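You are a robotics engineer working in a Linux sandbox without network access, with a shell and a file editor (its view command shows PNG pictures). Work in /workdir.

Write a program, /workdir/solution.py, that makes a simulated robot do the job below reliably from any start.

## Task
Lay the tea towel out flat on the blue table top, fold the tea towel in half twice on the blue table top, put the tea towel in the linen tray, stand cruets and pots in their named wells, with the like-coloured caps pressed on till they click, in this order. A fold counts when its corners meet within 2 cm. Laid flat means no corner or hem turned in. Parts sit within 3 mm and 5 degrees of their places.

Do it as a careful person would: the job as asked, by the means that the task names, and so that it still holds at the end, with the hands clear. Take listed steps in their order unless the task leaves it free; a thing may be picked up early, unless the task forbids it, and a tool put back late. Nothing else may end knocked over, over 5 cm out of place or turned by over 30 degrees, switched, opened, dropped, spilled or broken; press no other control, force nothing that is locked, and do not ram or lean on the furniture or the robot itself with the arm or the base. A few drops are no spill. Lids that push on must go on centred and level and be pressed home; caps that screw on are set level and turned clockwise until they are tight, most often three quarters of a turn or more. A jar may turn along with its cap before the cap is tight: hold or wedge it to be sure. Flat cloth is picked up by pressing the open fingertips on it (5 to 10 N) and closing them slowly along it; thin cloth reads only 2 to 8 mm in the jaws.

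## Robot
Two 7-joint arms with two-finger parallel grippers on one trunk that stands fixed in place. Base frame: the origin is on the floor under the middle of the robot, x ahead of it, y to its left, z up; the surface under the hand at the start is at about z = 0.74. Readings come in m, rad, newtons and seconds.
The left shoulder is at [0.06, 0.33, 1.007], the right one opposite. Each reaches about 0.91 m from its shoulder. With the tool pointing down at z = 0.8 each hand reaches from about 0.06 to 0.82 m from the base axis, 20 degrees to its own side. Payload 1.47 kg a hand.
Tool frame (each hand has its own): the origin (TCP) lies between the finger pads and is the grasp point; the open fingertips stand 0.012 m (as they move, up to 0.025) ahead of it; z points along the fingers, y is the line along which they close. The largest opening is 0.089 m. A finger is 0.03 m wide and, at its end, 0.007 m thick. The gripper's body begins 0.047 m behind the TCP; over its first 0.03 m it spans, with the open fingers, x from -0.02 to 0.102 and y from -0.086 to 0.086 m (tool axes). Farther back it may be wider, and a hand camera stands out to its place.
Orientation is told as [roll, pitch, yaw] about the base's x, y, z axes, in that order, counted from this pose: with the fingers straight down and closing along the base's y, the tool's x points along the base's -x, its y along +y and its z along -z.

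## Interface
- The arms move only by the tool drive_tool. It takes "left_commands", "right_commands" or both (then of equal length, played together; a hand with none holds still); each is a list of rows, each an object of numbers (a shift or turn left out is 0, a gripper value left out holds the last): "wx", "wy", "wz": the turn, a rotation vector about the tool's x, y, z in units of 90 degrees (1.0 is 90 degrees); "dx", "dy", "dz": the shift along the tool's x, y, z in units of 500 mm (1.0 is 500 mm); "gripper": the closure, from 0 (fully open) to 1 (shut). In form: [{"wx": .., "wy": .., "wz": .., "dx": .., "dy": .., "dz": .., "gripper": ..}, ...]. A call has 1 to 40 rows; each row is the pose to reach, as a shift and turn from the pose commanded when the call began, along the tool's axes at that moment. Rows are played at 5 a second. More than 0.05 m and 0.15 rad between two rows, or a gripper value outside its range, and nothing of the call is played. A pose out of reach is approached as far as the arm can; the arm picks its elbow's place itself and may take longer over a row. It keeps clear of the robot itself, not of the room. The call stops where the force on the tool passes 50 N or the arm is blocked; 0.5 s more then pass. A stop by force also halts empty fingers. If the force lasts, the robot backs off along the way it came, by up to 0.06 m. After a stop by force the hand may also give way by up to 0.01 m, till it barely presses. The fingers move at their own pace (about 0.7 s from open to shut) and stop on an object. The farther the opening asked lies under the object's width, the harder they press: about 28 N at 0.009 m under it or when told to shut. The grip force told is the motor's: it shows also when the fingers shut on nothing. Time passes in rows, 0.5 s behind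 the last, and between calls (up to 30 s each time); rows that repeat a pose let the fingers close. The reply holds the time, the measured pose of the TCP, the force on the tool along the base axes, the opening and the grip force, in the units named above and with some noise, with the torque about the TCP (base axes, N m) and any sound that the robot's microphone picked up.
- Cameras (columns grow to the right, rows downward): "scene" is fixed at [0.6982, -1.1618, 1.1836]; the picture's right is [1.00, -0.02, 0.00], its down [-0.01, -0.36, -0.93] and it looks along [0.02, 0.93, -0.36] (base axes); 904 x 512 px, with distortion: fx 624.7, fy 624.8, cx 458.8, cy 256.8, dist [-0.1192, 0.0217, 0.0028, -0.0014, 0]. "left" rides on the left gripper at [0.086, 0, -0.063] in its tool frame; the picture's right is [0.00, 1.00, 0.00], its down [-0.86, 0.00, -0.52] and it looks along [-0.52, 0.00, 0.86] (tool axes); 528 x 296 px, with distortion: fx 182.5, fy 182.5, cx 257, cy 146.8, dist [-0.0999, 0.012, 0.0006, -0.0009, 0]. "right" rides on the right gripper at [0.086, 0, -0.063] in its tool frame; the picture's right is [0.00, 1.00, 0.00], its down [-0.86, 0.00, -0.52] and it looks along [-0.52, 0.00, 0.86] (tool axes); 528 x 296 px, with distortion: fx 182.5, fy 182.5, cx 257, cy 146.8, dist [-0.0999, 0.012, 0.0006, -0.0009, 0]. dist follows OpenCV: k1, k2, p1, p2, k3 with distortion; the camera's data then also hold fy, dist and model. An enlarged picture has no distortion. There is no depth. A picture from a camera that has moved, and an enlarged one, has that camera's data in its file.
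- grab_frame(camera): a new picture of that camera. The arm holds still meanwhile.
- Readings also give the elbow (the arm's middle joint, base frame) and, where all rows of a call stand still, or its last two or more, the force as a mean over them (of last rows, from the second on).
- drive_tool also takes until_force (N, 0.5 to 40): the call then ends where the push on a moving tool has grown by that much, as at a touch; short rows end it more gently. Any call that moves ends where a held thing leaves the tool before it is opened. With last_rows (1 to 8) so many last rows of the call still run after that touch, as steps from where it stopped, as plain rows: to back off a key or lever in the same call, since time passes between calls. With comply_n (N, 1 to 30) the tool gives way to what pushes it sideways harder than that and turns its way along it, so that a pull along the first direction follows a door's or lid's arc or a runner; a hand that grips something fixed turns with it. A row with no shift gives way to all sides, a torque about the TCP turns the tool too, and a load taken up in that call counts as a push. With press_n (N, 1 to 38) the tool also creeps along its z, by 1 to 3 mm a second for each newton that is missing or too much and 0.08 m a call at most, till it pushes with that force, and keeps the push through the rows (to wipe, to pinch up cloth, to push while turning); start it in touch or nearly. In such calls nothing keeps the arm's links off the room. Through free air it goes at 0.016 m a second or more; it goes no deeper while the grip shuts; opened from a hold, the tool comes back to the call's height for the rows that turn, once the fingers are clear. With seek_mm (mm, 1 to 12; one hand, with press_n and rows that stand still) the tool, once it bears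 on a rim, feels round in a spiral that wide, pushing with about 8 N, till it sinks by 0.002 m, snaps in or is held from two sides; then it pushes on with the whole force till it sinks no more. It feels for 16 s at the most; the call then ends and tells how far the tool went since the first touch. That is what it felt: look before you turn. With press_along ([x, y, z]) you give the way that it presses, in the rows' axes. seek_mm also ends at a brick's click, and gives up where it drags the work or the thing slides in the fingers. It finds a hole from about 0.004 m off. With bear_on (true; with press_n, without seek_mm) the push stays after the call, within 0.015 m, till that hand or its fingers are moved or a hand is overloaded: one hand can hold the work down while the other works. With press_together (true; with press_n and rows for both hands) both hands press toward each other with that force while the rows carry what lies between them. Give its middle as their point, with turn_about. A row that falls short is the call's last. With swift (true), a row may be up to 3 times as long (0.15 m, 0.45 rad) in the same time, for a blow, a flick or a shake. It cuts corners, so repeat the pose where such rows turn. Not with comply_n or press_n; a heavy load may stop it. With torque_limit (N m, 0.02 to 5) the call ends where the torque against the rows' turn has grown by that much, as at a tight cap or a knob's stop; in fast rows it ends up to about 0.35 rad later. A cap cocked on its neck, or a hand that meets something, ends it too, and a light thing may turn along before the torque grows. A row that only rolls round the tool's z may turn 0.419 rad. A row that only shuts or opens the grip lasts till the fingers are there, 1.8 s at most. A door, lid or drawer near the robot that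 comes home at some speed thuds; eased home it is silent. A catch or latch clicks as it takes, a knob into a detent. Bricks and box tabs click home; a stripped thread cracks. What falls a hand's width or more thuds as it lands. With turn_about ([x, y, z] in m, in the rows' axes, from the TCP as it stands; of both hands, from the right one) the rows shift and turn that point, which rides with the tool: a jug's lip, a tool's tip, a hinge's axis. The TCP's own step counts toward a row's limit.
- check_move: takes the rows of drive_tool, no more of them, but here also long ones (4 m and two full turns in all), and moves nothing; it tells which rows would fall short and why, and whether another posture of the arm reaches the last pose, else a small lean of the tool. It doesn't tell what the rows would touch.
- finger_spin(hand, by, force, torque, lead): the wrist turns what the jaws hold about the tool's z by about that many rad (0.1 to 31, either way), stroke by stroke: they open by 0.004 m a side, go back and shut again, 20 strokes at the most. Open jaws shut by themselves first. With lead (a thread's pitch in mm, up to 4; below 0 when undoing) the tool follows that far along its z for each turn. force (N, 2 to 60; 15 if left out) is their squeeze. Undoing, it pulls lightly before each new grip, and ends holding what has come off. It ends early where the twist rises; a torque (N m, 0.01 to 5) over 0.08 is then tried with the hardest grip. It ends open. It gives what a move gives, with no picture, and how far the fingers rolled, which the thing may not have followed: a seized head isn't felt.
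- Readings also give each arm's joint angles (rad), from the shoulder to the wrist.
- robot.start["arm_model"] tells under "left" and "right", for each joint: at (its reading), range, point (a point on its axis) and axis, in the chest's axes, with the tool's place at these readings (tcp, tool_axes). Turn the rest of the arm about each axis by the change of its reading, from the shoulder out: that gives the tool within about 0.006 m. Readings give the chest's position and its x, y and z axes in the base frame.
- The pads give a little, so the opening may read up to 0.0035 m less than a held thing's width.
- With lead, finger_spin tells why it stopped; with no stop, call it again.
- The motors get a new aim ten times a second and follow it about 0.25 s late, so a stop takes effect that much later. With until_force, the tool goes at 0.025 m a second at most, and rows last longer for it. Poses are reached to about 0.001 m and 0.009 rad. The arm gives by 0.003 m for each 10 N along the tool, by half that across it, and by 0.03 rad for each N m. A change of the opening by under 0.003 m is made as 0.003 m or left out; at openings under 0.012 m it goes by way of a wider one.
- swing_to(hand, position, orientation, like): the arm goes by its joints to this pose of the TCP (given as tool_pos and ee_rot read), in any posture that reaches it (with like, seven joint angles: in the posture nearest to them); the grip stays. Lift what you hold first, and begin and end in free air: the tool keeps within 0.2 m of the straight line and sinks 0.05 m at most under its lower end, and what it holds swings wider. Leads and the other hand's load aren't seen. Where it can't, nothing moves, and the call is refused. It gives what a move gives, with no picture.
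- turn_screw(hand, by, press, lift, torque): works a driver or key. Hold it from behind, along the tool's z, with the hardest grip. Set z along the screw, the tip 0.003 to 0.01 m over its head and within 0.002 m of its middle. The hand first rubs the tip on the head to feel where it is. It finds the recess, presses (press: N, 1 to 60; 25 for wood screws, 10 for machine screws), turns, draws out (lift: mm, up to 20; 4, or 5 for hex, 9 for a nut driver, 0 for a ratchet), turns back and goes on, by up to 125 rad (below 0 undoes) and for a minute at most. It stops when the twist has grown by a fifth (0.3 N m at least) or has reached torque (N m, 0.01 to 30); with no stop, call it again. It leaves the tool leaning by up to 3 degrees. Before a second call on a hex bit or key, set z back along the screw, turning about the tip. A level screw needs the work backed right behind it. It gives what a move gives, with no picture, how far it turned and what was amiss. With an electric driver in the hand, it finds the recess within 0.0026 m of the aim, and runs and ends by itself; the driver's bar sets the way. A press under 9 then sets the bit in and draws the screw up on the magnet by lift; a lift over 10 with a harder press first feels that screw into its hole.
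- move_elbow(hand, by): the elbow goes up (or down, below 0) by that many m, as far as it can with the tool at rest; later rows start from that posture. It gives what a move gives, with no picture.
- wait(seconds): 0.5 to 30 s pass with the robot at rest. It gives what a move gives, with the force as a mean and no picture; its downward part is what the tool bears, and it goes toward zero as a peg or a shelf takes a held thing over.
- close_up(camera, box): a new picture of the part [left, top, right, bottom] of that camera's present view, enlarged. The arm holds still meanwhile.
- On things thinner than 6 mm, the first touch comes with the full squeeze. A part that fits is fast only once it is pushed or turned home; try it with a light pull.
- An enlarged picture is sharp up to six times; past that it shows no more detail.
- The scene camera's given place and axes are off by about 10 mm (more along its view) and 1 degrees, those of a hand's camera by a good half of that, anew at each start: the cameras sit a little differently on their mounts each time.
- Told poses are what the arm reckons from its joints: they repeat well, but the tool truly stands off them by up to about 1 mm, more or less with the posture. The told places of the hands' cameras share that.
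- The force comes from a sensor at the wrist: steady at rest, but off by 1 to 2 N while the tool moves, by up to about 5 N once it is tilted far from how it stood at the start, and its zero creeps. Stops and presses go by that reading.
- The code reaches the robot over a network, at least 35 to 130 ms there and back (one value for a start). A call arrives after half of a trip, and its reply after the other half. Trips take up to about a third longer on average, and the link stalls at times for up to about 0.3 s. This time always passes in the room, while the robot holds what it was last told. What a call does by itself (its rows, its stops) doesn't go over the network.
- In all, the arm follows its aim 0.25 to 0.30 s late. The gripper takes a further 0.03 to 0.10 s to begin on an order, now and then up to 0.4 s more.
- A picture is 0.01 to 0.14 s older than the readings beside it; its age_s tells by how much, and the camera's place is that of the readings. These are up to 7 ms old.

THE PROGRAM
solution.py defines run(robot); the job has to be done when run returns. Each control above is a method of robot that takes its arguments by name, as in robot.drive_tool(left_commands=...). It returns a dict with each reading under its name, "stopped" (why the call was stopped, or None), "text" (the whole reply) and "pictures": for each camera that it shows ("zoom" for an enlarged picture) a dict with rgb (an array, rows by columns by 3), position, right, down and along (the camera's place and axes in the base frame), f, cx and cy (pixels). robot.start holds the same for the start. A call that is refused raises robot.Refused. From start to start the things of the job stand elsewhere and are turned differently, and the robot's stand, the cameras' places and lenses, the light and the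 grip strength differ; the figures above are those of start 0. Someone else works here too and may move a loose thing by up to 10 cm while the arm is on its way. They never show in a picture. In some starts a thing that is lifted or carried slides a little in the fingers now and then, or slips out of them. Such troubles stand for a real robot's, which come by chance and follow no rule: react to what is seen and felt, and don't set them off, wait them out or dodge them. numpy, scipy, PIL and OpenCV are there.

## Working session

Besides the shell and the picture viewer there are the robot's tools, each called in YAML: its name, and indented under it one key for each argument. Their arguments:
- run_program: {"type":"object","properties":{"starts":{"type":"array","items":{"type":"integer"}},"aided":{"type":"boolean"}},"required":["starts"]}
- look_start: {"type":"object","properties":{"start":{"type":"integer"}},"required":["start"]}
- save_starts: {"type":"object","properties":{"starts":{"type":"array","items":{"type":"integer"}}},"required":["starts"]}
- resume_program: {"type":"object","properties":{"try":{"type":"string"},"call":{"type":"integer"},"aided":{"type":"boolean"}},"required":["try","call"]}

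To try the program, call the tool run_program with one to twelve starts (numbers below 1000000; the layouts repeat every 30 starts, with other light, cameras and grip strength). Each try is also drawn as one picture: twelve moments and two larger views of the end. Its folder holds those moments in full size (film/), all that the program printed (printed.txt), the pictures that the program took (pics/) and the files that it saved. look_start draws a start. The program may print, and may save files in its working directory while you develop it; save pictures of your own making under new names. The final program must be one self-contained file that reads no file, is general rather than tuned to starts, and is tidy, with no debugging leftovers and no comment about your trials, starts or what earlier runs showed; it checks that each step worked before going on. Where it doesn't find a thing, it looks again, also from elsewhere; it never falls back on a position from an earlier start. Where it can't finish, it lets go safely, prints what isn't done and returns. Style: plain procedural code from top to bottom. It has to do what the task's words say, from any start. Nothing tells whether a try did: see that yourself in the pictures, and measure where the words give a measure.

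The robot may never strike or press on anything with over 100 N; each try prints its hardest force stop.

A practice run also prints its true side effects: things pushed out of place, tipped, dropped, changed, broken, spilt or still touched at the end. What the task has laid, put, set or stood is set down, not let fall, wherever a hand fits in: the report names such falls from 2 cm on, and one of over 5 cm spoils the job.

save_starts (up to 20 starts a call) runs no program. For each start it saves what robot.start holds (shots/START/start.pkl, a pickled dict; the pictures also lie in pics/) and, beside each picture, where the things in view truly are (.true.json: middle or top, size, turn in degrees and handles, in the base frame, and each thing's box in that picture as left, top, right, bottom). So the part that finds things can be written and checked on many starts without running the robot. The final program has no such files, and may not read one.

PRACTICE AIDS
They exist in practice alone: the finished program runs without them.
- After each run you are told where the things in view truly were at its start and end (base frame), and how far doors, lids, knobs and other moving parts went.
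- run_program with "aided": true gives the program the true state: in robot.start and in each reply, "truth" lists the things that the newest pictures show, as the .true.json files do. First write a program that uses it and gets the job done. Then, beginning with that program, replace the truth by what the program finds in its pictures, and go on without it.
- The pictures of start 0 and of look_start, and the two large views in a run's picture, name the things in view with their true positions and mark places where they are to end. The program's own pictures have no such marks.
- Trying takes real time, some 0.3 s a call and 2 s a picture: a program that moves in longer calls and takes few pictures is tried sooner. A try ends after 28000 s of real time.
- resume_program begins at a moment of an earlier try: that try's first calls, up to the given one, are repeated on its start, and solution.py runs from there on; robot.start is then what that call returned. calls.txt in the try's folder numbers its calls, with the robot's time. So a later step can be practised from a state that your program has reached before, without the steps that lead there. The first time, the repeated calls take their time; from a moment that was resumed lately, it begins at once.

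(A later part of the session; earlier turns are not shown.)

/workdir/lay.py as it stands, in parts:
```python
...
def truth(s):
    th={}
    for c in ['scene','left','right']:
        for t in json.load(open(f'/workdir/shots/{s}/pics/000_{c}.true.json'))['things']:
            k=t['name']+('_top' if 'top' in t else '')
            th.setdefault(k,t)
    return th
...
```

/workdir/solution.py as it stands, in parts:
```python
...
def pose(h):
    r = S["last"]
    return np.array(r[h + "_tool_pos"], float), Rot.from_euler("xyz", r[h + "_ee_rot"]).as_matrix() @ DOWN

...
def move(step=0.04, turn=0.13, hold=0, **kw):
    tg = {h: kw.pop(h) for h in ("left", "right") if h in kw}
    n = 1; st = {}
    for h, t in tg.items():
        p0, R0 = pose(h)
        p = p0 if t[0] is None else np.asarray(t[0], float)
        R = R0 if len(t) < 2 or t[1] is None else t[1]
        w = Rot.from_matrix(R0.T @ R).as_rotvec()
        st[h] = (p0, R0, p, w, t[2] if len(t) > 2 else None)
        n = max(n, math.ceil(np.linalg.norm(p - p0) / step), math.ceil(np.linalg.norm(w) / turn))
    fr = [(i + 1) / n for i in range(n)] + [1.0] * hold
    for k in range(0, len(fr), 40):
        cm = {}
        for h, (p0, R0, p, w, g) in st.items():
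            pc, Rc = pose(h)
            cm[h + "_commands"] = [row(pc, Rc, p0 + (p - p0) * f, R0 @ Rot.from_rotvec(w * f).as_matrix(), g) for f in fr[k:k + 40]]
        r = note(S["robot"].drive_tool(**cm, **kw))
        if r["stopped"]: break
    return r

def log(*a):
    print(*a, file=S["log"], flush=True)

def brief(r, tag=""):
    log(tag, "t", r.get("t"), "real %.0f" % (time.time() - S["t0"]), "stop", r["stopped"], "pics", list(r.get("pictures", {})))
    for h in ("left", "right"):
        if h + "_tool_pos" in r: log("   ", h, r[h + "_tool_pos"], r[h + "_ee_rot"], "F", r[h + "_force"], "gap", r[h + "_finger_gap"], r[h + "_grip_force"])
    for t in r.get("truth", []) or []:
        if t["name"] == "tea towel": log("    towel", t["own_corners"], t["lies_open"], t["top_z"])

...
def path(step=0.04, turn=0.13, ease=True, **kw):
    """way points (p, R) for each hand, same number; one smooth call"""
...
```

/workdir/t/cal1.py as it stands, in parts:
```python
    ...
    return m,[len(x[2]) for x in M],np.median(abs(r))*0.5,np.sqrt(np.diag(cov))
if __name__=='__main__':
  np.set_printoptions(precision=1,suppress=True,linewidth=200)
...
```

View /workdir/v.png

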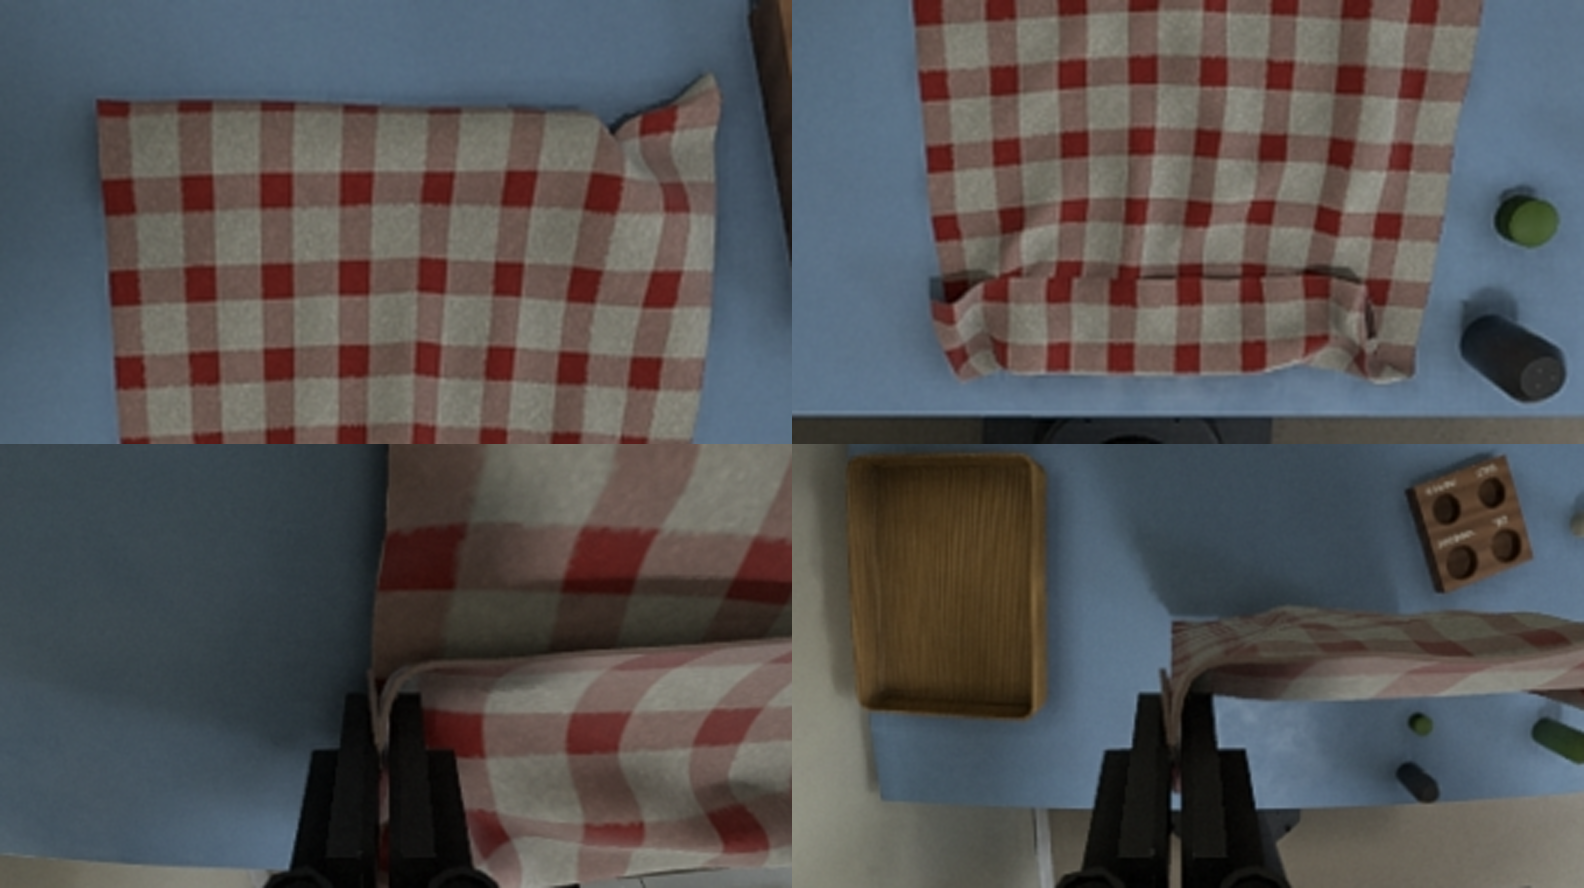

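```bash
mkdir -p /workdir/src && cd /workdir && cat > src/10_core.py <<'E'
"""Spread, fold and put away the tea towel, then fill the cruet stand and cap the cruets."""
import itertools
import math

import cv2
import numpy as np
from scipy import ndimage
from scipy.optimize import least_squares
from scipy.spatial.transform import Rotation

HANDS = ("left", "right")
SIDE = {"left": 1, "right": -1}
OTHER = {"left": "right", "right": "left"}
SHOULDER = {"left": np.array([0.06, 0.33, 1.007]), "right": np.array([0.06, -0.33, 1.007])}
TOOL_DOWN = np.diag([-1.0, 1.0, -1.0])
CAMERA_IN_TOOL = np.array([0.086, 0.0, -0.063])
CAMERA_PITCH = 31.1
FINGERTIP = 0.025
FULL_GAP = 0.089
TABLE_Z = 0.74

state = {}


class Trouble(Exception):
    """A step did not go as planned."""


# ---------------------------------------------------------------- geometry

def unit(vector):
    return np.asarray(vector, float) / (np.linalg.norm(vector) + 1e-12)


def heading(degrees):
    return np.array([math.cos(math.radians(degrees)), math.sin(math.radians(degrees))])


def bearing(vector):
    return math.degrees(math.atan2(vector[1], vector[0]))


def wrap(degrees, period=360):
    return (degrees + period / 2) % period - period / 2


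def above(point, height):
    """The point at this height over the table top."""
    return np.array([point[0], point[1], TABLE_Z + height])


def distance(a, b):
    return float(np.linalg.norm(np.asarray(a)[:2] - np.asarray(b)[:2]))


def rectangle(centre, size, yaw):
    along, across = heading(yaw) * size[0] / 2, heading(yaw + 90) * size[1] / 2
    return np.array([centre[:2] + i * along + j * across for i, j in ((-1, 1), (-1, -1), (1, -1), (1, 1))])


def separation(first, second):
    """The gap between two convex outlines; below zero where they overlap."""
    gaps = []
    for one, two in ((first, second), (second, first)):
        for a, b in zip(one, np.roll(one, -1, axis=0)):
            if distance(a, b) > 1e-9:
                normal = unit([b[1] - a[1], a[0] - b[0]])
                normal *= np.sign(normal @ (a - one.mean(axis=0)))
                gaps.append(((two - a) @ normal).min())
    return max(gaps)


def attitude(azimuth, tilt=0.0, toward=None):
    """Tool axes with the camera on the side `azimuth` and the fingers leaning by `tilt` toward `toward`."""
    toward = azimuth if toward is None else toward
    lean = Rotation.from_rotvec(np.append(heading(toward - 90), 0) * math.radians(tilt))
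    return (lean * Rotation.from_euler("z", azimuth + 180, degrees=True)).as_matrix() @ TOOL_DOWN


def outward(hand, point):
    return bearing(np.asarray(point)[:2] - SHOULDER[hand][:2])


def wrist_offset(hand, pose):
    """From the shoulder to the wrist, for a pose of the tool."""
    along = pose[1][:, 2]
    offset = pose[0] - 0.247 * along - SHOULDER[hand]
    return offset - 0.076 * unit(offset - along * (offset @ along))


def too_far(hand, pose):
    return np.linalg.norm(wrist_offset(hand, pose)) > 0.615


def too_near(hand, pose):
    offset = wrist_offset(hand, pose)
    return offset[:2] @ heading(outward(hand, pose[0])) < 0.19 - max(0.0, offset[2] - 0.15) / 2


def tip_pose(hand, tip, azimuth, tilt=0.0, level=False):
    """The pose with the shut fingertips at `tip`, leaning as far as the reach asks.

    With `level` it leans only in the way that keeps both fingertips equally high."""
    toward = outward(hand, tip)
    if level:
        toward = azimuth if abs(wrap(azimuth - toward)) <= 90 else azimuth + 180
    for _ in range(90):
        axes = attitude(azimuth, tilt, toward)
        pose = (np.asarray(tip) - FINGERTIP * axes[:, 2], axes)
        if too_far(hand, pose) and tilt < (50 if level else 85):
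            tilt += 1
        elif too_near(hand, pose) and tilt > -25:
            tilt -= 1
        else:
            break
    return pose


def raised(pose, height):
    return pose[0] + [0, 0, height], pose[1]


# ---------------------------------------------------------------- moving

def call(control, **arguments):
    """Use a control that moves or waits, and keep its readings."""
    state["reading"] = getattr(state["robot"], control)(**arguments)
    return state["reading"]


def pose_of(hand):
    reading = state["reading"]
    axes = Rotation.from_euler("xyz", reading[hand + "_ee_rot"]).as_matrix() @ TOOL_DOWN
    return np.array(reading[hand + "_tool_pos"], float), axes


def tip_of(hand):
    position, axes = pose_of(hand)
    return position + FINGERTIP * axes[:, 2]


def azimuth_of(hand):
    """The azimuth of the hand's camera once the lean is taken out."""
    axes = pose_of(hand)[1]
    upright = Rotation.align_vectors([[0, 0, -1.0]], [axes[:, 2]])[0]
    return bearing(upright.apply(axes[:, 0]))


def gap_of(hand):
    return state["reading"][hand + "_finger_gap"]


def closure(gap):
    return float(np.clip(1 - gap / FULL_GAP, 0, 1))


def row_to(origin, pose, gap=None):
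    shift = origin[1].T @ (pose[0] - origin[0]) / 0.5
    turn = Rotation.from_matrix(origin[1].T @ pose[1]).as_rotvec() / (math.pi / 2)
    row = dict(zip(("dx", "dy", "dz", "wx", "wy", "wz"), map(float, np.append(shift, turn))))
    if gap is not None:
        row["gripper"] = closure(gap)
    return row


def between(a, b, share):
    turn = Rotation.from_matrix(a[1].T @ b[1]).as_rotvec()
    return a[0] + share * (b[0] - a[0]), a[1] @ Rotation.from_rotvec(share * turn).as_matrix()


def play(rows, **options):
    """Play rows, given for each hand as a list of (pose, gap)."""
    return call("drive_tool", **{hand + "_commands": [row_to(pose_of(hand), *row) for row in hand_rows]
                                 for hand, hand_rows in rows.items()}, **options)


def travel(ways, step=0.045, gap=None, **options):
    """Move smoothly through the poses that `ways` lists for each hand; true where a touch ended the move."""
    ways = {hand: [pose_of(hand)] + list(way) for hand, way in ways.items()}
    legs = max(len(way) for way in ways.values()) - 1
    ways = {hand: way + [way[-1]] * (legs + 1 - len(way)) for hand, way in ways.items()}
    costs = [1e-6 + max(max(np.linalg.norm(way[i + 1][0] - way[i][0]) / step,
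                            Rotation.from_matrix(way[i][1].T @ way[i + 1][1]).magnitude() / 0.135)
                        for way in ways.values()) for i in range(legs)]
    marks = np.append(0, np.cumsum(costs))
    pace = np.concatenate([[0.5], np.ones(max(0, math.ceil(marks[-1] - 1.25))), [0.5, 0.25]])
    if marks[-1] < 0.5:
        pace = np.ones(1)
    stations = np.interp(np.cumsum(pace) / pace.sum() * marks[-1], marks, np.arange(legs + 1))
    for first in range(0, len(stations), 40):
        rows = {hand: [] for hand in ways}
        for station in stations[first:first + 40]:
            leg = min(int(station), legs - 1)
            for hand, way in ways.items():
                rows[hand].append((between(way[leg], way[leg + 1], station - leg), gap))
        stopped = play(rows, **options)["stopped"]
        if stopped and "until_force" in options and "as much as was asked" in stopped:
            return True
        if stopped:
            raise Trouble(stopped)
        for hand in ways:
            if np.linalg.norm(pose_of(hand)[0] - rows[hand][-1][0][0]) > 0.012:
                raise Trouble(f"the {hand} hand did not get where it was sent")
    return False


def carry(routes, **options):
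    """Lead the fingertips along straight legs; `routes` lists (tip, azimuth) for each hand."""
    routes = {hand: [(tip_of(hand), azimuth_of(hand))] + list(route) for hand, route in routes.items()}
    ways = {hand: [] for hand in routes}
    for leg in range(max(len(route) for route in routes.values()) - 1):
        ends = {hand: (route[min(leg, len(route) - 1)], route[min(leg + 1, len(route) - 1)])
                for hand, route in routes.items()}
        pieces = 1 + int(max(np.linalg.norm(b[0] - a[0]) for a, b in ends.values()) / 0.12)
        for share in np.arange(1, pieces + 1) / pieces:
            for hand, (a, b) in ends.items():
                ways[hand].append(tip_pose(hand, a[0] + share * (b[0] - a[0]), a[1] + share * (b[1] - a[1])))
    return travel(ways, **options)


def set_gap(hands, gap):
    call("drive_tool", **{hand + "_commands": [{"gripper": closure(gap)}] for hand in hands})


def rest_pose(hand):
    return np.array([0.42, 0.36 * SIDE[hand], 1.12]), attitude(0, 5)


def unfold_arms():
    """Bring both arms into the posture that reaches all over the table."""
    for hand in ("right", "left"):
        position, axes = rest_pose(hand)
        call("swing_to", hand=hand, position=position.tolist(), like=[0, -0.3, 0, 1.9, 0, 1.3, 0],
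             orientation=Rotation.from_matrix(axes @ TOOL_DOWN).as_euler("xyz").tolist())


def rise(hands, height):
    """Lift the hands straight up till their fingertips are at least this high."""
    routes = {hand: [(above(tip_of(hand), height), azimuth_of(hand))]
              for hand in hands if tip_of(hand)[2] < TABLE_Z + height - 0.01}
    if routes:
        carry(routes)


E
cat > src/20_see.py <<'E'
# ---------------------------------------------------------------- seeing

def camera_of(picture, mount=None):
    """The place and axes of a picture's camera, corrected by how it sits on its mount."""
    mount = state["mount"][picture["hand"]] if mount is None else mount
    axes = np.stack([picture["right"], picture["down"], picture["along"]], axis=1)
    return picture["position"] + axes @ mount[:3], axes @ Rotation.from_rotvec(mount[3:]).as_matrix()


def project(picture, points):
    origin, axes = camera_of(picture)
    local = (points - origin) @ axes
    depth = np.maximum(local[..., 2], 1e-3)
    x, y = local[..., 0] / depth, local[..., 1] / depth
    if "dist" in picture:
        k1, k2, p1, p2 = picture["dist"][:4]
        r2 = np.minimum(x * x + y * y, 5.0)
        radial = 1 + k1 * r2 + k2 * r2 * r2
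        x, y = (x * radial + 2 * p1 * x * y + p2 * (r2 + 2 * x * x),
                y * radial + p1 * (r2 + 2 * y * y) + 2 * p2 * x * y)
    return np.stack([picture["f"] * x + picture["cx"], picture.get("fy", picture["f"]) * y + picture["cy"]], axis=-1)


def snapshot(hand):
    return dict(state["robot"].grab_frame(camera=hand)["pictures"][hand], hand=hand)


def enlargement(hand, points):
    """A picture of just the part of the hand camera's view that holds these points."""
    position, axes = pose_of(hand)
    pitch = math.radians(CAMERA_PITCH)
    lens = dict(state["lens"][hand], hand=hand, position=position + axes @ CAMERA_IN_TOOL, right=axes[:, 1],
                down=axes @ [-math.cos(pitch), 0, -math.sin(pitch)], along=axes @ [-math.sin(pitch), 0, math.cos(pitch)])
    pixels = project(lens, np.asarray(points))
    size = np.array(lens["rgb"].shape[1::-1])
    low = np.clip(pixels.min(axis=0), 0, size - 40)
    high = np.clip(pixels.max(axis=0), low + 40, size)
    box = [int(value) for value in (*low, *high)]
    return dict(state["robot"].close_up(camera=hand, box=box)["pictures"]["zoom"], hand=hand)


def ring(centre, radius, height=0.0):
    return np.array([above(centre[:2] + radius * heading(angle), height) for angle in range(0, 360, 20)])


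def view_pose(hand, point, height, azimuth=None):
    """A pose from which the camera sees the point from this height, from as nearly overhead as the arm can."""
    radial = outward(hand, point)
    azimuth = radial if azimuth is None else azimuth
    for back in sorted(np.arange(-0.2, 0.45, 0.01), key=abs):
        slant = Rotation.from_rotvec(np.append(heading(radial - 90), 0) * math.atan2(back, height))
        axes = slant.as_matrix() @ attitude(azimuth, CAMERA_PITCH - 13)
        pose = (above(np.asarray(point)[:2] - back * heading(radial), height) - axes @ CAMERA_IN_TOOL, axes)
        if not too_far(hand, pose) and not too_near(hand, pose):
            return pose
    raise Trouble("no view of that place is in reach")


def log_colours(rgb):
    """Redness, blueness and lightness, on scales on which the light's colour is a mere offset."""
    logs = np.log(cv2.GaussianBlur(rgb.astype(np.float32), (0, 0), 0.8) + 4)
    return np.stack([logs[..., 0] - logs[..., 1], logs[..., 2] - logs[..., 1], logs.mean(axis=2)], axis=-1)


def table_colour(picture):
    """The colour of the blue top, which is the bluest large thing in a wide view."""
    colours = log_colours(picture["rgb"]).reshape(-1, 3)
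    colours = colours[colours[:, 2] > np.median(colours[:, 2]) - 0.3]
    blueness = colours[:, 1] - colours[:, 0]
    return np.median(colours[blueness > np.percentile(blueness, 90) - 0.12], axis=0)


def tints(picture):
    return log_colours(picture["rgb"]) - state["blue"][picture["hand"]]


def flatten(picture, image, centre, radius, cell, height=0.0):
    """Resample an image on a level square grid; gives the values, where they are in view, and the grid's points."""
    steps = np.arange(radius, -radius, -cell)
    grid = np.stack(np.meshgrid(centre[0] + steps, centre[1] + steps, [TABLE_Z + height], indexing="ij"), axis=-1)[:, :, 0]
    pixels = project(picture, grid).astype(np.float32)
    seen = np.all((pixels >= 1) & (pixels <= np.array(image.shape[1::-1]) - 2), axis=-1)
    return cv2.remap(image, pixels[..., 0], pixels[..., 1], cv2.INTER_LINEAR), seen, grid[..., :2]


def disc(radius):
    return cv2.getStructuringElement(cv2.MORPH_ELLIPSE, (2 * radius + 1, 2 * radius + 1))


def tidy(mask, radius):
    """The mask without specks, threads and pinholes."""
    mask = cv2.morphologyEx(mask.astype(np.uint8), cv2.MORPH_CLOSE, disc(1))
    return cv2.morphologyEx(mask, cv2.MORPH_OPEN, disc(radius)) > 0


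E
cat > src/40_cloth.py <<'E'
# ---------------------------------------------------------------- the towel: seeing it

TOWEL_LENGTH, TOWEL_WIDTH = 0.48, 0.32
CLOTH_CELL = 0.0015


def bay(along, across, height=0.0):
    """A point of the place kept for the towel, counted from the middle of its near hem."""
    origin, yaw = state["bay"]
    return above(origin + along * heading(yaw) + across * heading(yaw + 90), height)


def in_bay(points):
    origin, yaw = state["bay"]
    return (np.asarray(points)[..., :2] - origin) @ np.stack([heading(yaw), heading(yaw + 90)], axis=1)


def towel_outline(picture, centre, radius):
    """The outline of the red and cream cloth on the table, as points in their order round it."""
    colours, seen, grid = flatten(picture, tints(picture), centre, radius, CLOTH_CELL, 0.002)
    red, blue, light = np.moveaxis(colours, -1, 0)
    cloth = seen & (red - blue > 0.25) & (red > 0.1) & (blue < -0.1) & (blue > -0.36 - 0.1 * np.maximum(red - 0.5, 0))
    cloth &= (light > -0.75) | (red > 0.3)
    edge = state["table"][0]
    cloth &= grid[..., 0] > edge + 0.002
    checks = cloth & (red > 0.65)
    labels, count = ndimage.label(tidy(cloth, 2))
    shares = ndimage.sum(checks, labels, range(1, count + 1))
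    if count == 0 or shares.max() < 100:
        raise Trouble("the towel is not in view")
    mask = (labels == 1 + np.argmax(shares)).astype(np.uint8)
    contour = max(cv2.findContours(mask, cv2.RETR_EXTERNAL, cv2.CHAIN_APPROX_NONE)[0], key=len)[:, 0]
    show(picture, centre, radius, contour)  #dev
    return grid[contour[:, 1], contour[:, 0]]


def see_towel(hand, centre, radius, height, azimuth=None):
    travel({hand: [view_pose(hand, centre, height, azimuth)]})
    return towel_outline(enlargement(hand, ring(centre, radius)), centre, radius + 0.1)


def corner_toward(outline, direction):
    """The outline's farthest point in a direction, and the way from there into the cloth."""
    index = int(np.argmax(outline @ direction))
    tip = outline[index]
    arms = []
    for way in (1, -1):
        walk = np.roll(outline, -index, axis=0)[::way]
        arms.append(unit(walk[np.argmax(np.linalg.norm(walk - tip, axis=1) > 0.055)] - tip))
    return tip, unit(arms[0] + arms[1])


# ---------------------------------------------------------------- the towel: handling it

def holds_cloth(hand):
    return gap_of(hand) > 0.0009


def check_holds(*hands):
    for hand in hands:
        if not holds_cloth(hand):
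            raise Trouble(f"the {hand} hand has lost the towel")


def jaw_azimuth(hand, line, near=0.0):
    """The azimuth, nearest to `near`, at which the jaws close along a line."""
    return near + wrap(bearing(line) + 90 - near, 180)


def pinch(grasps, gap):
    """Gather the cloth between the fingertips; `grasps` gives each hand (middle, azimuth, drift while closing)."""
    poses = {hand: tip_pose(hand, above(middle, 0), azimuth, level=True) for hand, (middle, azimuth, _) in grasps.items()}
    poses = {hand: raised(pose, 0.015 * abs(pose[1][2, 0])) for hand, pose in poses.items()}
    travel({hand: [raised(pose, 0.07), raised(pose, 0.002)] for hand, pose in poses.items()}, gap=gap)
    shares = [0, 0, 0] + list(np.linspace(0, 1, 7)[1:]) + [1]
    rows = {}
    for hand, (_, _, drift) in grasps.items():
        position, axes = pose_of(hand)
        rows[hand] = [((position + share * np.append(drift, 0) + 0.0001 * (1 + i % 2) * axes[:, 0], axes),
                       gap + share * (0.011 - gap)) for i, share in enumerate(shares)]
    play(rows, press_n=5)
    play({hand: [(raised(pose_of(hand), 0.0035), squeeze) for squeeze in (None, 0.0)] for hand in grasps})
    if gap_of(min(grasps, key=gap_of)) > 0.0009:
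        travel({hand: [raised(pose_of(hand), 0.03)] for hand in grasps})
    return [hand for hand in grasps if not holds_cloth(hand)]


def let_go(hands, height=0.12):
    set_gap(hands, 0.05)
    rise(hands, height)


def pinch_tip(hand, centre, direction, near=0.0):
    """Find the cloth's corner that points in a direction, and take hold of it."""
    for attempt in range(4):
        outline = see_towel(hand, centre, 0.16, 0.30)
        tip, inward = corner_toward(outline, direction)
        print("tip", tip, inward)  #dev
        middle = tip + (0.028 + 0.006 * attempt) * inward
        if not pinch({hand: (middle, jaw_azimuth(hand, inward, near), np.zeros(2))}, 0.05 + 0.008 * attempt):
            return
        let_go([hand])
        centre = tip
    raise Trouble("the towel's corner could not be pinched")


def pull_taut(longest):
    """Move the hands apart till the cloth between them pulls; gives its length."""
    line = unit(tip_of("left") - tip_of("right"))
    span = np.linalg.norm(tip_of("left") - tip_of("right"))
    if span < longest:
        travel({hand: [(pose_of(hand)[0] + SIDE[hand] * line * (longest - span) / 2, pose_of(hand)[1])] for hand in HANDS},
               until_force=2.0)
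    check_holds(*HANDS)
    span = np.linalg.norm(tip_of("left") - tip_of("right"))
    print("span", span)  #dev
    return span


def level_route(span, stations):
    """Routes for both hands, `span` apart across the bay, through stations (along, height)."""
    return {hand: [(bay(along, SIDE[hand] * span / 2, height), azimuth_of(hand)) for along, height in stations] for hand in HANDS}


def take_heap(hand):
    """Pinch the crumpled towel near its end that lies toward the robot."""
    for attempt in range(4):
        outline = see_towel(hand, bay(0.22, 0), 0.32, 0.45)
        tip, inward = corner_toward(outline, -heading(state["bay"][1]))
        middle = tip + (0.035 + 0.015 * attempt) * inward
        if not pinch({hand: (middle, jaw_azimuth(hand, inward, 30 * SIDE[hand]), np.zeros(2))}, 0.065):
            return
        let_go([hand])
    raise Trouble("the towel could not be picked up")


def take_lowest_corner(holder):
    """Hang the towel from one hand, trail its lowest corner on the table and pinch that with the other."""
    taker, side, yaw = OTHER[holder], SIDE[holder], state["bay"][1]
    start, end = bay(0.10, -0.11 * side), bay(0.26, 0.25 * side)
    way = unit((end - start)[:2])
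    travel({taker: [rest_pose(taker)]})
    carry({holder: [(above(tip_of(holder), max(0.2, tip_of(holder)[2] - TABLE_Z)), azimuth_of(holder)), (above(start, 0.58), yaw)]})
    peek()  #dev
    carry({holder: [(above(end[:2] - 0.07 * way, 0.23), yaw), (above(end, 0.21), yaw)]}, step=0.035)
    check_holds(holder)
    pinch_tip(taker, start[:2] + 0.06 * way, -way, yaw)


def take_opposite_corners():
    take_heap("right")
    holder = "right"
    for _ in range(4):
        take_lowest_corner(holder)
        span = min(np.linalg.norm(tip_of("left") - tip_of("right")) - 0.01, 0.44)
        carry({hand: [(bay(0.2, SIDE[hand] * span / 2, 0.30), state["bay"][1])] for hand in HANDS})
        span = pull_taut(0.56)
        peek()  #dev
        if span > 0.455:
            return span
        carry(level_route(0.26, [(0.2, 0.16)]))
        set_gap([holder], 0.06)
        holder = OTHER[holder]
    raise Trouble("the towel's opposite corners were not found")


def take_short_side(span):
    """From two opposite corners, lay the other two on the table and change the right hand over to one of them."""
    yaw = state["bay"][1]
    carry(level_route(span - 0.015, [(0.27, 0.30), (0.10, 0.13), (0.04, 0.11)]), step=0.03)
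    peek()  #dev
    carry({"right": [(bay(0.04, -0.13, 0.05), yaw)]})
    let_go(["right"], 0.2)
    pinch_tip("right", bay(0.2, 0.0), heading(yaw + 25), yaw - 90)
    carry({"left": [(bay(0.08, 0.16, 0.22), yaw), (bay(0.08, 0.10, 0.52), yaw + 45)],
           "right": [(bay(0.12, -0.04, 0.22), yaw - 90), (bay(0.08, -0.10, 0.52), yaw - 100)]})


def lay_away():
    """Lay the free hem at the table's near side and put the held one down beyond it."""
    span = pull_taut(0.32)
    peek()  #dev
    carry(level_route(span - 0.01, [(0.03, 0.49), (0.27, 0.25), (0.33, 0.22), (0.30, 0.03)]), step=0.03)
    check_holds(*HANDS)
    let_go(HANDS, 0.2)


def take_near_corners(variant):
    yaw = state["bay"][1]
    travel({"right": [rest_pose("right")]})
    outline = see_towel("left", bay(0.12, 0), 0.25, 0.40, yaw - 20)
    corners = {hand: corner_toward(outline, heading(yaw + 135 * SIDE[hand]))[0] for hand in HANDS}
    print("near", corners, distance(*corners.values()))  #dev
    across = unit(corners["left"] - corners["right"])
    along = np.array([across[1], -across[0]])
    grasps = {}
    for hand in HANDS:
        inward = -SIDE[hand] * across
        if variant == 1:
            grasps[hand] = (corners[hand] + 0.028 * inward + 0.013 * along, bearing(along), 0.015 * inward)
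        else:
            grasps[hand] = (corners[hand] + 0.02 * inward + 0.028 * along, bearing(along) + 90 * SIDE[hand], np.zeros(2))
    if pinch(grasps, 0.042):
        raise Trouble("a near corner was missed")
    return outline


def lay_toward():
    span = distance(tip_of("left"), tip_of("right"))
    carry(level_route(span, [(0.12, 0.25), (0.26, 0.50), (0.33, 0.50)]))
    peek()  #dev
    carry(level_route(span, [(0.31, 0.47), (0.22, 0.28), (0.10, 0.06), (0.05, 0.02), (0.03, 0.004)]), step=0.03)
    check_holds(*HANDS)
    let_go(HANDS, 0.2)


E
cat > src/90_exp.py <<'E'
def run(robot):
    state.update(robot=Spy(robot), reading=robot.start, mount={hand: np.zeros(6) for hand in HANDS})
    truth_layout(robot)
    unfold_arms()
    state["lens"] = {hand: snapshot(hand) for hand in HANDS}
    state["blue"] = {hand: table_colour(state["lens"][hand]) for hand in HANDS}
    variant = 1 + DEV["id"] % 2
    yaw = state["bay"][1]
    try:
        take_short_side(take_opposite_corners())
        lay_away()
        print("VARIANT", variant)
        take_near_corners(variant)
        lay_toward()
        outline = take_near_corners(variant)
        span = distance(tip_of("left"), tip_of("right"))
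        carry(level_route(span, [(0.04, 0.12), (0.04, 0.26), (0.14, 0.20), (0.27, 0.08), (0.31, 0.012)]), step=0.03)
        peek()
        let_go(HANDS, 0.2)
        travel({"right": [rest_pose("right")]})
        see_towel("left", bay(0.2, 0), 0.25, 0.40, yaw - 20)
        peek()
    except (Trouble, robot.Refused) as trouble:
        print("TROUBLE", trouble)
        peek()
E
cat > src/80_dev.py <<'E'
import time, builtins, pickle
DEV = {"t0": time.time(), "n": 0, "log": None, "k": 0}
np.set_printoptions(precision=3, suppress=True, linewidth=200)
def print(*a):
    if DEV["log"] is None: DEV["log"] = open("log.txt", "w")
    builtins.print(*a, file=DEV["log"], flush=True)
IDS = {(0.54, 0.03, 1.03): 0, (0.44, 0.16, 1.02): 1, (0.46, 0.05, 0.99): 2, (0.38, 0.07, 1.06): 3, (0.46, 0.02, 1.06): 4, (0.45, 0.09, 0.99): 5, (0.46, 0.2, 0.99): 6, (0.45, 0.11, 0.99): 7, (0.36, 0.14, 1.09): 8, (0.5, 0.08, 0.98): 9, (0.51, 0.1, 1.03): 10, (0.38, 0.07, 1.09): 11, (0.39, 0.03, 1.08): 12, (0.44, 0.14, 1.06): 13, (0.44, 0.15, 1.02): 14, (0.46, -0.0, 1.01): 15, (0.39, 0.05, 1.06): 16, (0.39, 0.06, 1.07): 17, (0.46, 0.07, 1.03): 18, (0.39, 0.05, 1.08): 19, (0.49, 0.1, 1.01): 20, (0.44, 0.14, 0.99): 21, (0.58, 0.22, 0.99): 22, (0.44, 0.16, 1.03): 23, (0.39, 0.03, 1.05): 24, (0.39, 0.05, 1.09): 25, (0.49, 0.1, 1.04): 26, (0.46, 0.04, 0.99): 27, (0.45, 0.09, 1.03): 28, (0.46, 0.02, 1.05): 29}
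class Spy:
    def __init__(self, robot):
        self.robot = robot; self.start = robot.start; self.Refused = robot.Refused
        if "left_tool_pos" in robot.start:
            DEV["id"] = min(IDS.items(), key=lambda kv: np.linalg.norm(np.array(kv[0]) - robot.start["left_tool_pos"]))[1]
    def __getattr__(self, name):
        def go(**kw):
            import inspect
            who = [f.function for f in inspect.stack()[1:7] if f.function not in ("call", "play", "travel", "carry", "go", "run", "<module>")][:2]
            r = getattr(self.robot, name)(**kw); DEV["n"] += 1
            o = "%d %s" % (DEV["n"], "<".join(who))
            if "left_tool_pos" in r:
                o += " t%.0f/%.0f" % (r["t"], time.time() - DEV["t0"])
                for h in HANDS:
                    if h + "_commands" in kw or kw.get("hand") == h:
                        o += " %s%s F%s g%.1f/%.0f" % (h[0].upper(), np.round(np.array(r[h + "_tool_pos"]) * 1000).astype(int).tolist(), np.round(r[h + "_force"]).astype(int).tolist(), r[h + "_finger_gap"] * 1000, r[h + "_grip_force"])
                if r["stopped"]: o += " STOP " + r["stopped"][:90]
                for l in r["text"].split("\n"):
                    if "out of reach" in l or "sound" in l.lower() or "click" in l or "thud" in l: o += " !!" + l[:170]
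                for t in r.get("truth") or []:
                    if t["name"] == "tea towel" and "bay" in state:
                        c = np.array(t["own_corners"]); c = np.c_[in_bay(c), c[:, 2] - TABLE_Z]
                        o += " C%s o%.2f" % (np.round(c * 1000).astype(int).tolist(), t["lies_open"])
                print(o.replace(", ", ","))
            if r.get("truth"): DEV["truth"] = r["truth"]
            return r
        return go
def peek():
    state["robot"].grab_frame(camera="scene")
def show(picture, centre, radius, contour):
    im = flatten(picture, picture["rgb"], centre, radius, CLOTH_CELL, 0.002)[0][..., ::-1].copy()
    im[contour[:, 1], contour[:, 0]] = (0, 255, 0)
    for t in DEV.get("truth", []):
        if t["name"] == "tea towel":
            for i, c in enumerate(t["own_corners"]):
                p = (int((centre[1] + radius - c[1]) / CLOTH_CELL), int((centre[0] + radius - c[0]) / CLOTH_CELL))
                cv2.circle(im, p, 3, (0, 255, 255), 1); cv2.putText(im, str(i), p, 0, 0.5, (0, 255, 255))
    cv2.imwrite("o%03d.png" % DEV["n"], im)
def truth_layout(robot):
    th = {}
    for t in robot.start["truth"]: th.setdefault(t["name"], t)
    top = th["blue table top"]["top"]; state["table"] = (top[0] - 0.345, top[1] - 0.545)
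    tr = th["linen tray"]; st = th["wooden cruet stand"]
    T = rectangle(np.array(tr.get("top", tr.get("centre"))), (0.32, 0.24), tr["yaw"]); Q = rectangle(np.array(st["centre"]), st["size"], st["yaw"])
    it = [np.array([t["centre"][:2]]) for n, t in th.items() if ("cruet" in n or "pot" in n) and "stand" not in n]
    best = (-9,)
    for a in range(-24, 25, 4):
        x = max(state["table"][0] + 0.025, 0.31) + 0.16 * abs(math.sin(math.radians(a)))
        for y in np.arange(-0.2, 0.25, 0.01):
            o = np.array([x, y]); R = rectangle(o + 0.24 * heading(a), (0.48, 0.32), a)
            c = min([separation(R, T), separation(R, Q)] + [separation(R, p) - 0.02 for p in it])
            if c - abs(a) * 0.001 > best[0]: best = (c - abs(a) * 0.001, o, a)
    state["bay"] = best[1:]; print("bay", best, state["table"])
E
cat > build.py <<'E'
import sys,re
# usage: build.py [final] parts...
a=sys.argv[1:]; final=a[0]=='final'
if final: a=a[1:]
import glob
t=''.join(open(glob.glob(f'/workdir/src/{p}*.py')[0]).read() for p in a)
if final: t=''.join(l for l in t.splitlines(True) if not l.rstrip().endswith('#dev'))
compile(t,'solution.py','exec'); open('/workdir/solution.py','w').write(t); print(len(t.splitlines()),'lines')
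E
python3 build.py 10 20 40 80 90 && cat > t/fake.py <<'E'
# kinematic stand-in for the robot: checks row limits and catches coding slips
import pickle,sys,numpy as np,importlib.util,json
from scipy.spatial.transform import Rotation as Rot
sys.path.insert(0,'/workdir')
D=np.diag([-1.,1,-1])
class Fake:
    class Refused(Exception): pass
    def __init__(s,n):
        from lay import truth
        s.start=pickle.load(open(f'/workdir/shots/{n}/start.pkl','rb')); s.start['truth']=list(truth(n).values()); s.r=dict(s.start); s.r.pop('truth')
    def P(s,h): return np.array(s.r[h+'_tool_pos']),Rot.from_euler('xyz',s.r[h+'_ee_rot']).as_matrix()@D
    def put(s,h,p,R): s.r[h+'_tool_pos']=list(p); s.r[h+'_ee_rot']=list(Rot.from_matrix(R@D).as_euler('xyz'))
    def swing_to(s,hand,position,orientation,like): s.r[hand+'_tool_pos']=position; s.r[hand+'_ee_rot']=orientation; return dict(s.r)
    def wait(s,seconds): return dict(s.r)
    def drive_tool(s,**k):
        for h in('left','right'):
            if h+'_commands' not in k: continue
            p0,R0=s.P(h); p,R=p0,R0; rows=k[h+'_commands']; assert 1<=len(rows)<=40; json.dumps(k)
            for w in rows:
                q=p0+R0@[w.get(a,0)*.5 for a in('dx','dy','dz')]; Q=R0@Rot.from_rotvec([w.get(a,0)*np.pi/2 for a in('wx','wy','wz')]).as_matrix()
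                assert np.linalg.norm(q-p)<=.05 and Rot.from_matrix(R.T@Q).magnitude()<=.15,(np.linalg.norm(q-p),Rot.from_matrix(R.T@Q).magnitude())
                p,R=q,Q
                if 'gripper' in w: s.r[h+'_finger_gap']=max(.002,.089*(1-w['gripper']))
                if s.mod.np.linalg.norm(s.mod.wrist_offset(h,(p,R)))>.635: print('FAR',h,p,np.linalg.norm(s.mod.wrist_offset(h,(p,R))))
            s.put(h,p,R)
        s.r['t']+=.5+.2*len(rows)
        return dict(s.r)
    def grab_frame(s,camera): return dict(pictures={camera:s.start['pictures'][camera]})
    def close_up(s,camera,box): return dict(pictures={'zoom':s.start['pictures'][camera]})
def load():
    sp=importlib.util.spec_from_file_location('sol','/workdir/solution.py'); m=importlib.util.module_from_spec(sp); sp.loader.exec_module(m); return m
if __name__=='__main__':
  import os; os.chdir('/tmp')
  for n in map(int,sys.argv[1:]):
    m=load(); f=Fake(n); f.mod=m
    def outl(pic,c,r):
        R=m.rectangle(m.bay(.24,0),(.48,.32),m.state['bay'][1]) if r>.3 else m.rectangle(np.array(c),(.1,.1),45)
        return np.concatenate([np.linspace(a,b,100) for a,b in zip(R,np.roll(R,-1,0))])
    m.towel_outline=outl
    m.run(f); print(n,open('log.txt').read().splitlines()[0],'t',f.r['t'],[l for l in open('log.txt') if 'TROUBLE' in l])
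E
python3 t/fake.py 4 7 9 11 12 15 25 27 2 18 5 20
```

```text
640 lines
4 bay (np.float64(0.04513127816966685), array([0.36, 0.  ]), 0) (0.3350000000000001, -0.5950000000000001) t 109.40000000000006 []
7 bay (np.float64(0.04699999999986064), array([0.46, 0.06]), 0) (0.43500000000000005, -0.49500000000000005) t 117.60000000000004 []
9 bay (np.float64(0.012999999999931362), array([ 0.41, -0.07]), 0) (0.385, -0.5950000000000001) t 117.40000000000003 []
11 bay (np.float64(0.05393281843287006), array([0.41, 0.02]), 0) (0.385, -0.545) t 117.40000000000003 []
12 bay (np.float64(-0.0303758563228467), array([ 0.36, -0.08]), 0) (0.3350000000000001, -0.5950000000000001) t 108.20000000000006 []
15 bay (np.float64(-0.014000000000012384), array([ 0.36, -0.05]), 0) (0.3350000000000001, -0.5950000000000001) t 117.60000000000004 []
25 bay (np.float64(0.03694505102619492), array([ 0.332, -0.01 ]), 8) (0.28500000000000003, -0.545) t 117.20000000000003 []
27 bay (np.float64(0.009062806019545617), array([ 0.421, -0.04 ]), -4) (0.385, -0.5950000000000001) t 117.60000000000004 []
2 bay (np.float64(0.0329999999998898), array([0.36, 0.06]), 0) (0.3350000000000001, -0.545) t 110.60000000000005 []
18 bay (np.float64(-0.019000000000001946), array([ 0.31, -0.04]), 0) (0.28500000000000003, -0.5950000000000001) t 109.00000000000006 []
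5 bay (np.float64(-0.04499999999994772), array([0.31, 0.04]), 0) (0.235, -0.49500000000000005) t 118.40000000000005 []
20 bay (np.float64(-0.008203900360896833), array([0.343, 0.08 ]), -12) (0.235, -0.49500000000000005) t 110.60000000000004 []
```

```bash
cd /workdir && sed -i 's/variant = 1 + DEV\["id"\] % 2/variant = 1 if DEV["id"] in (4, 2, 27) else 2/' src/90_exp.py && python3 build.py 10 20 40 80 90
```

```text
640 lines
```

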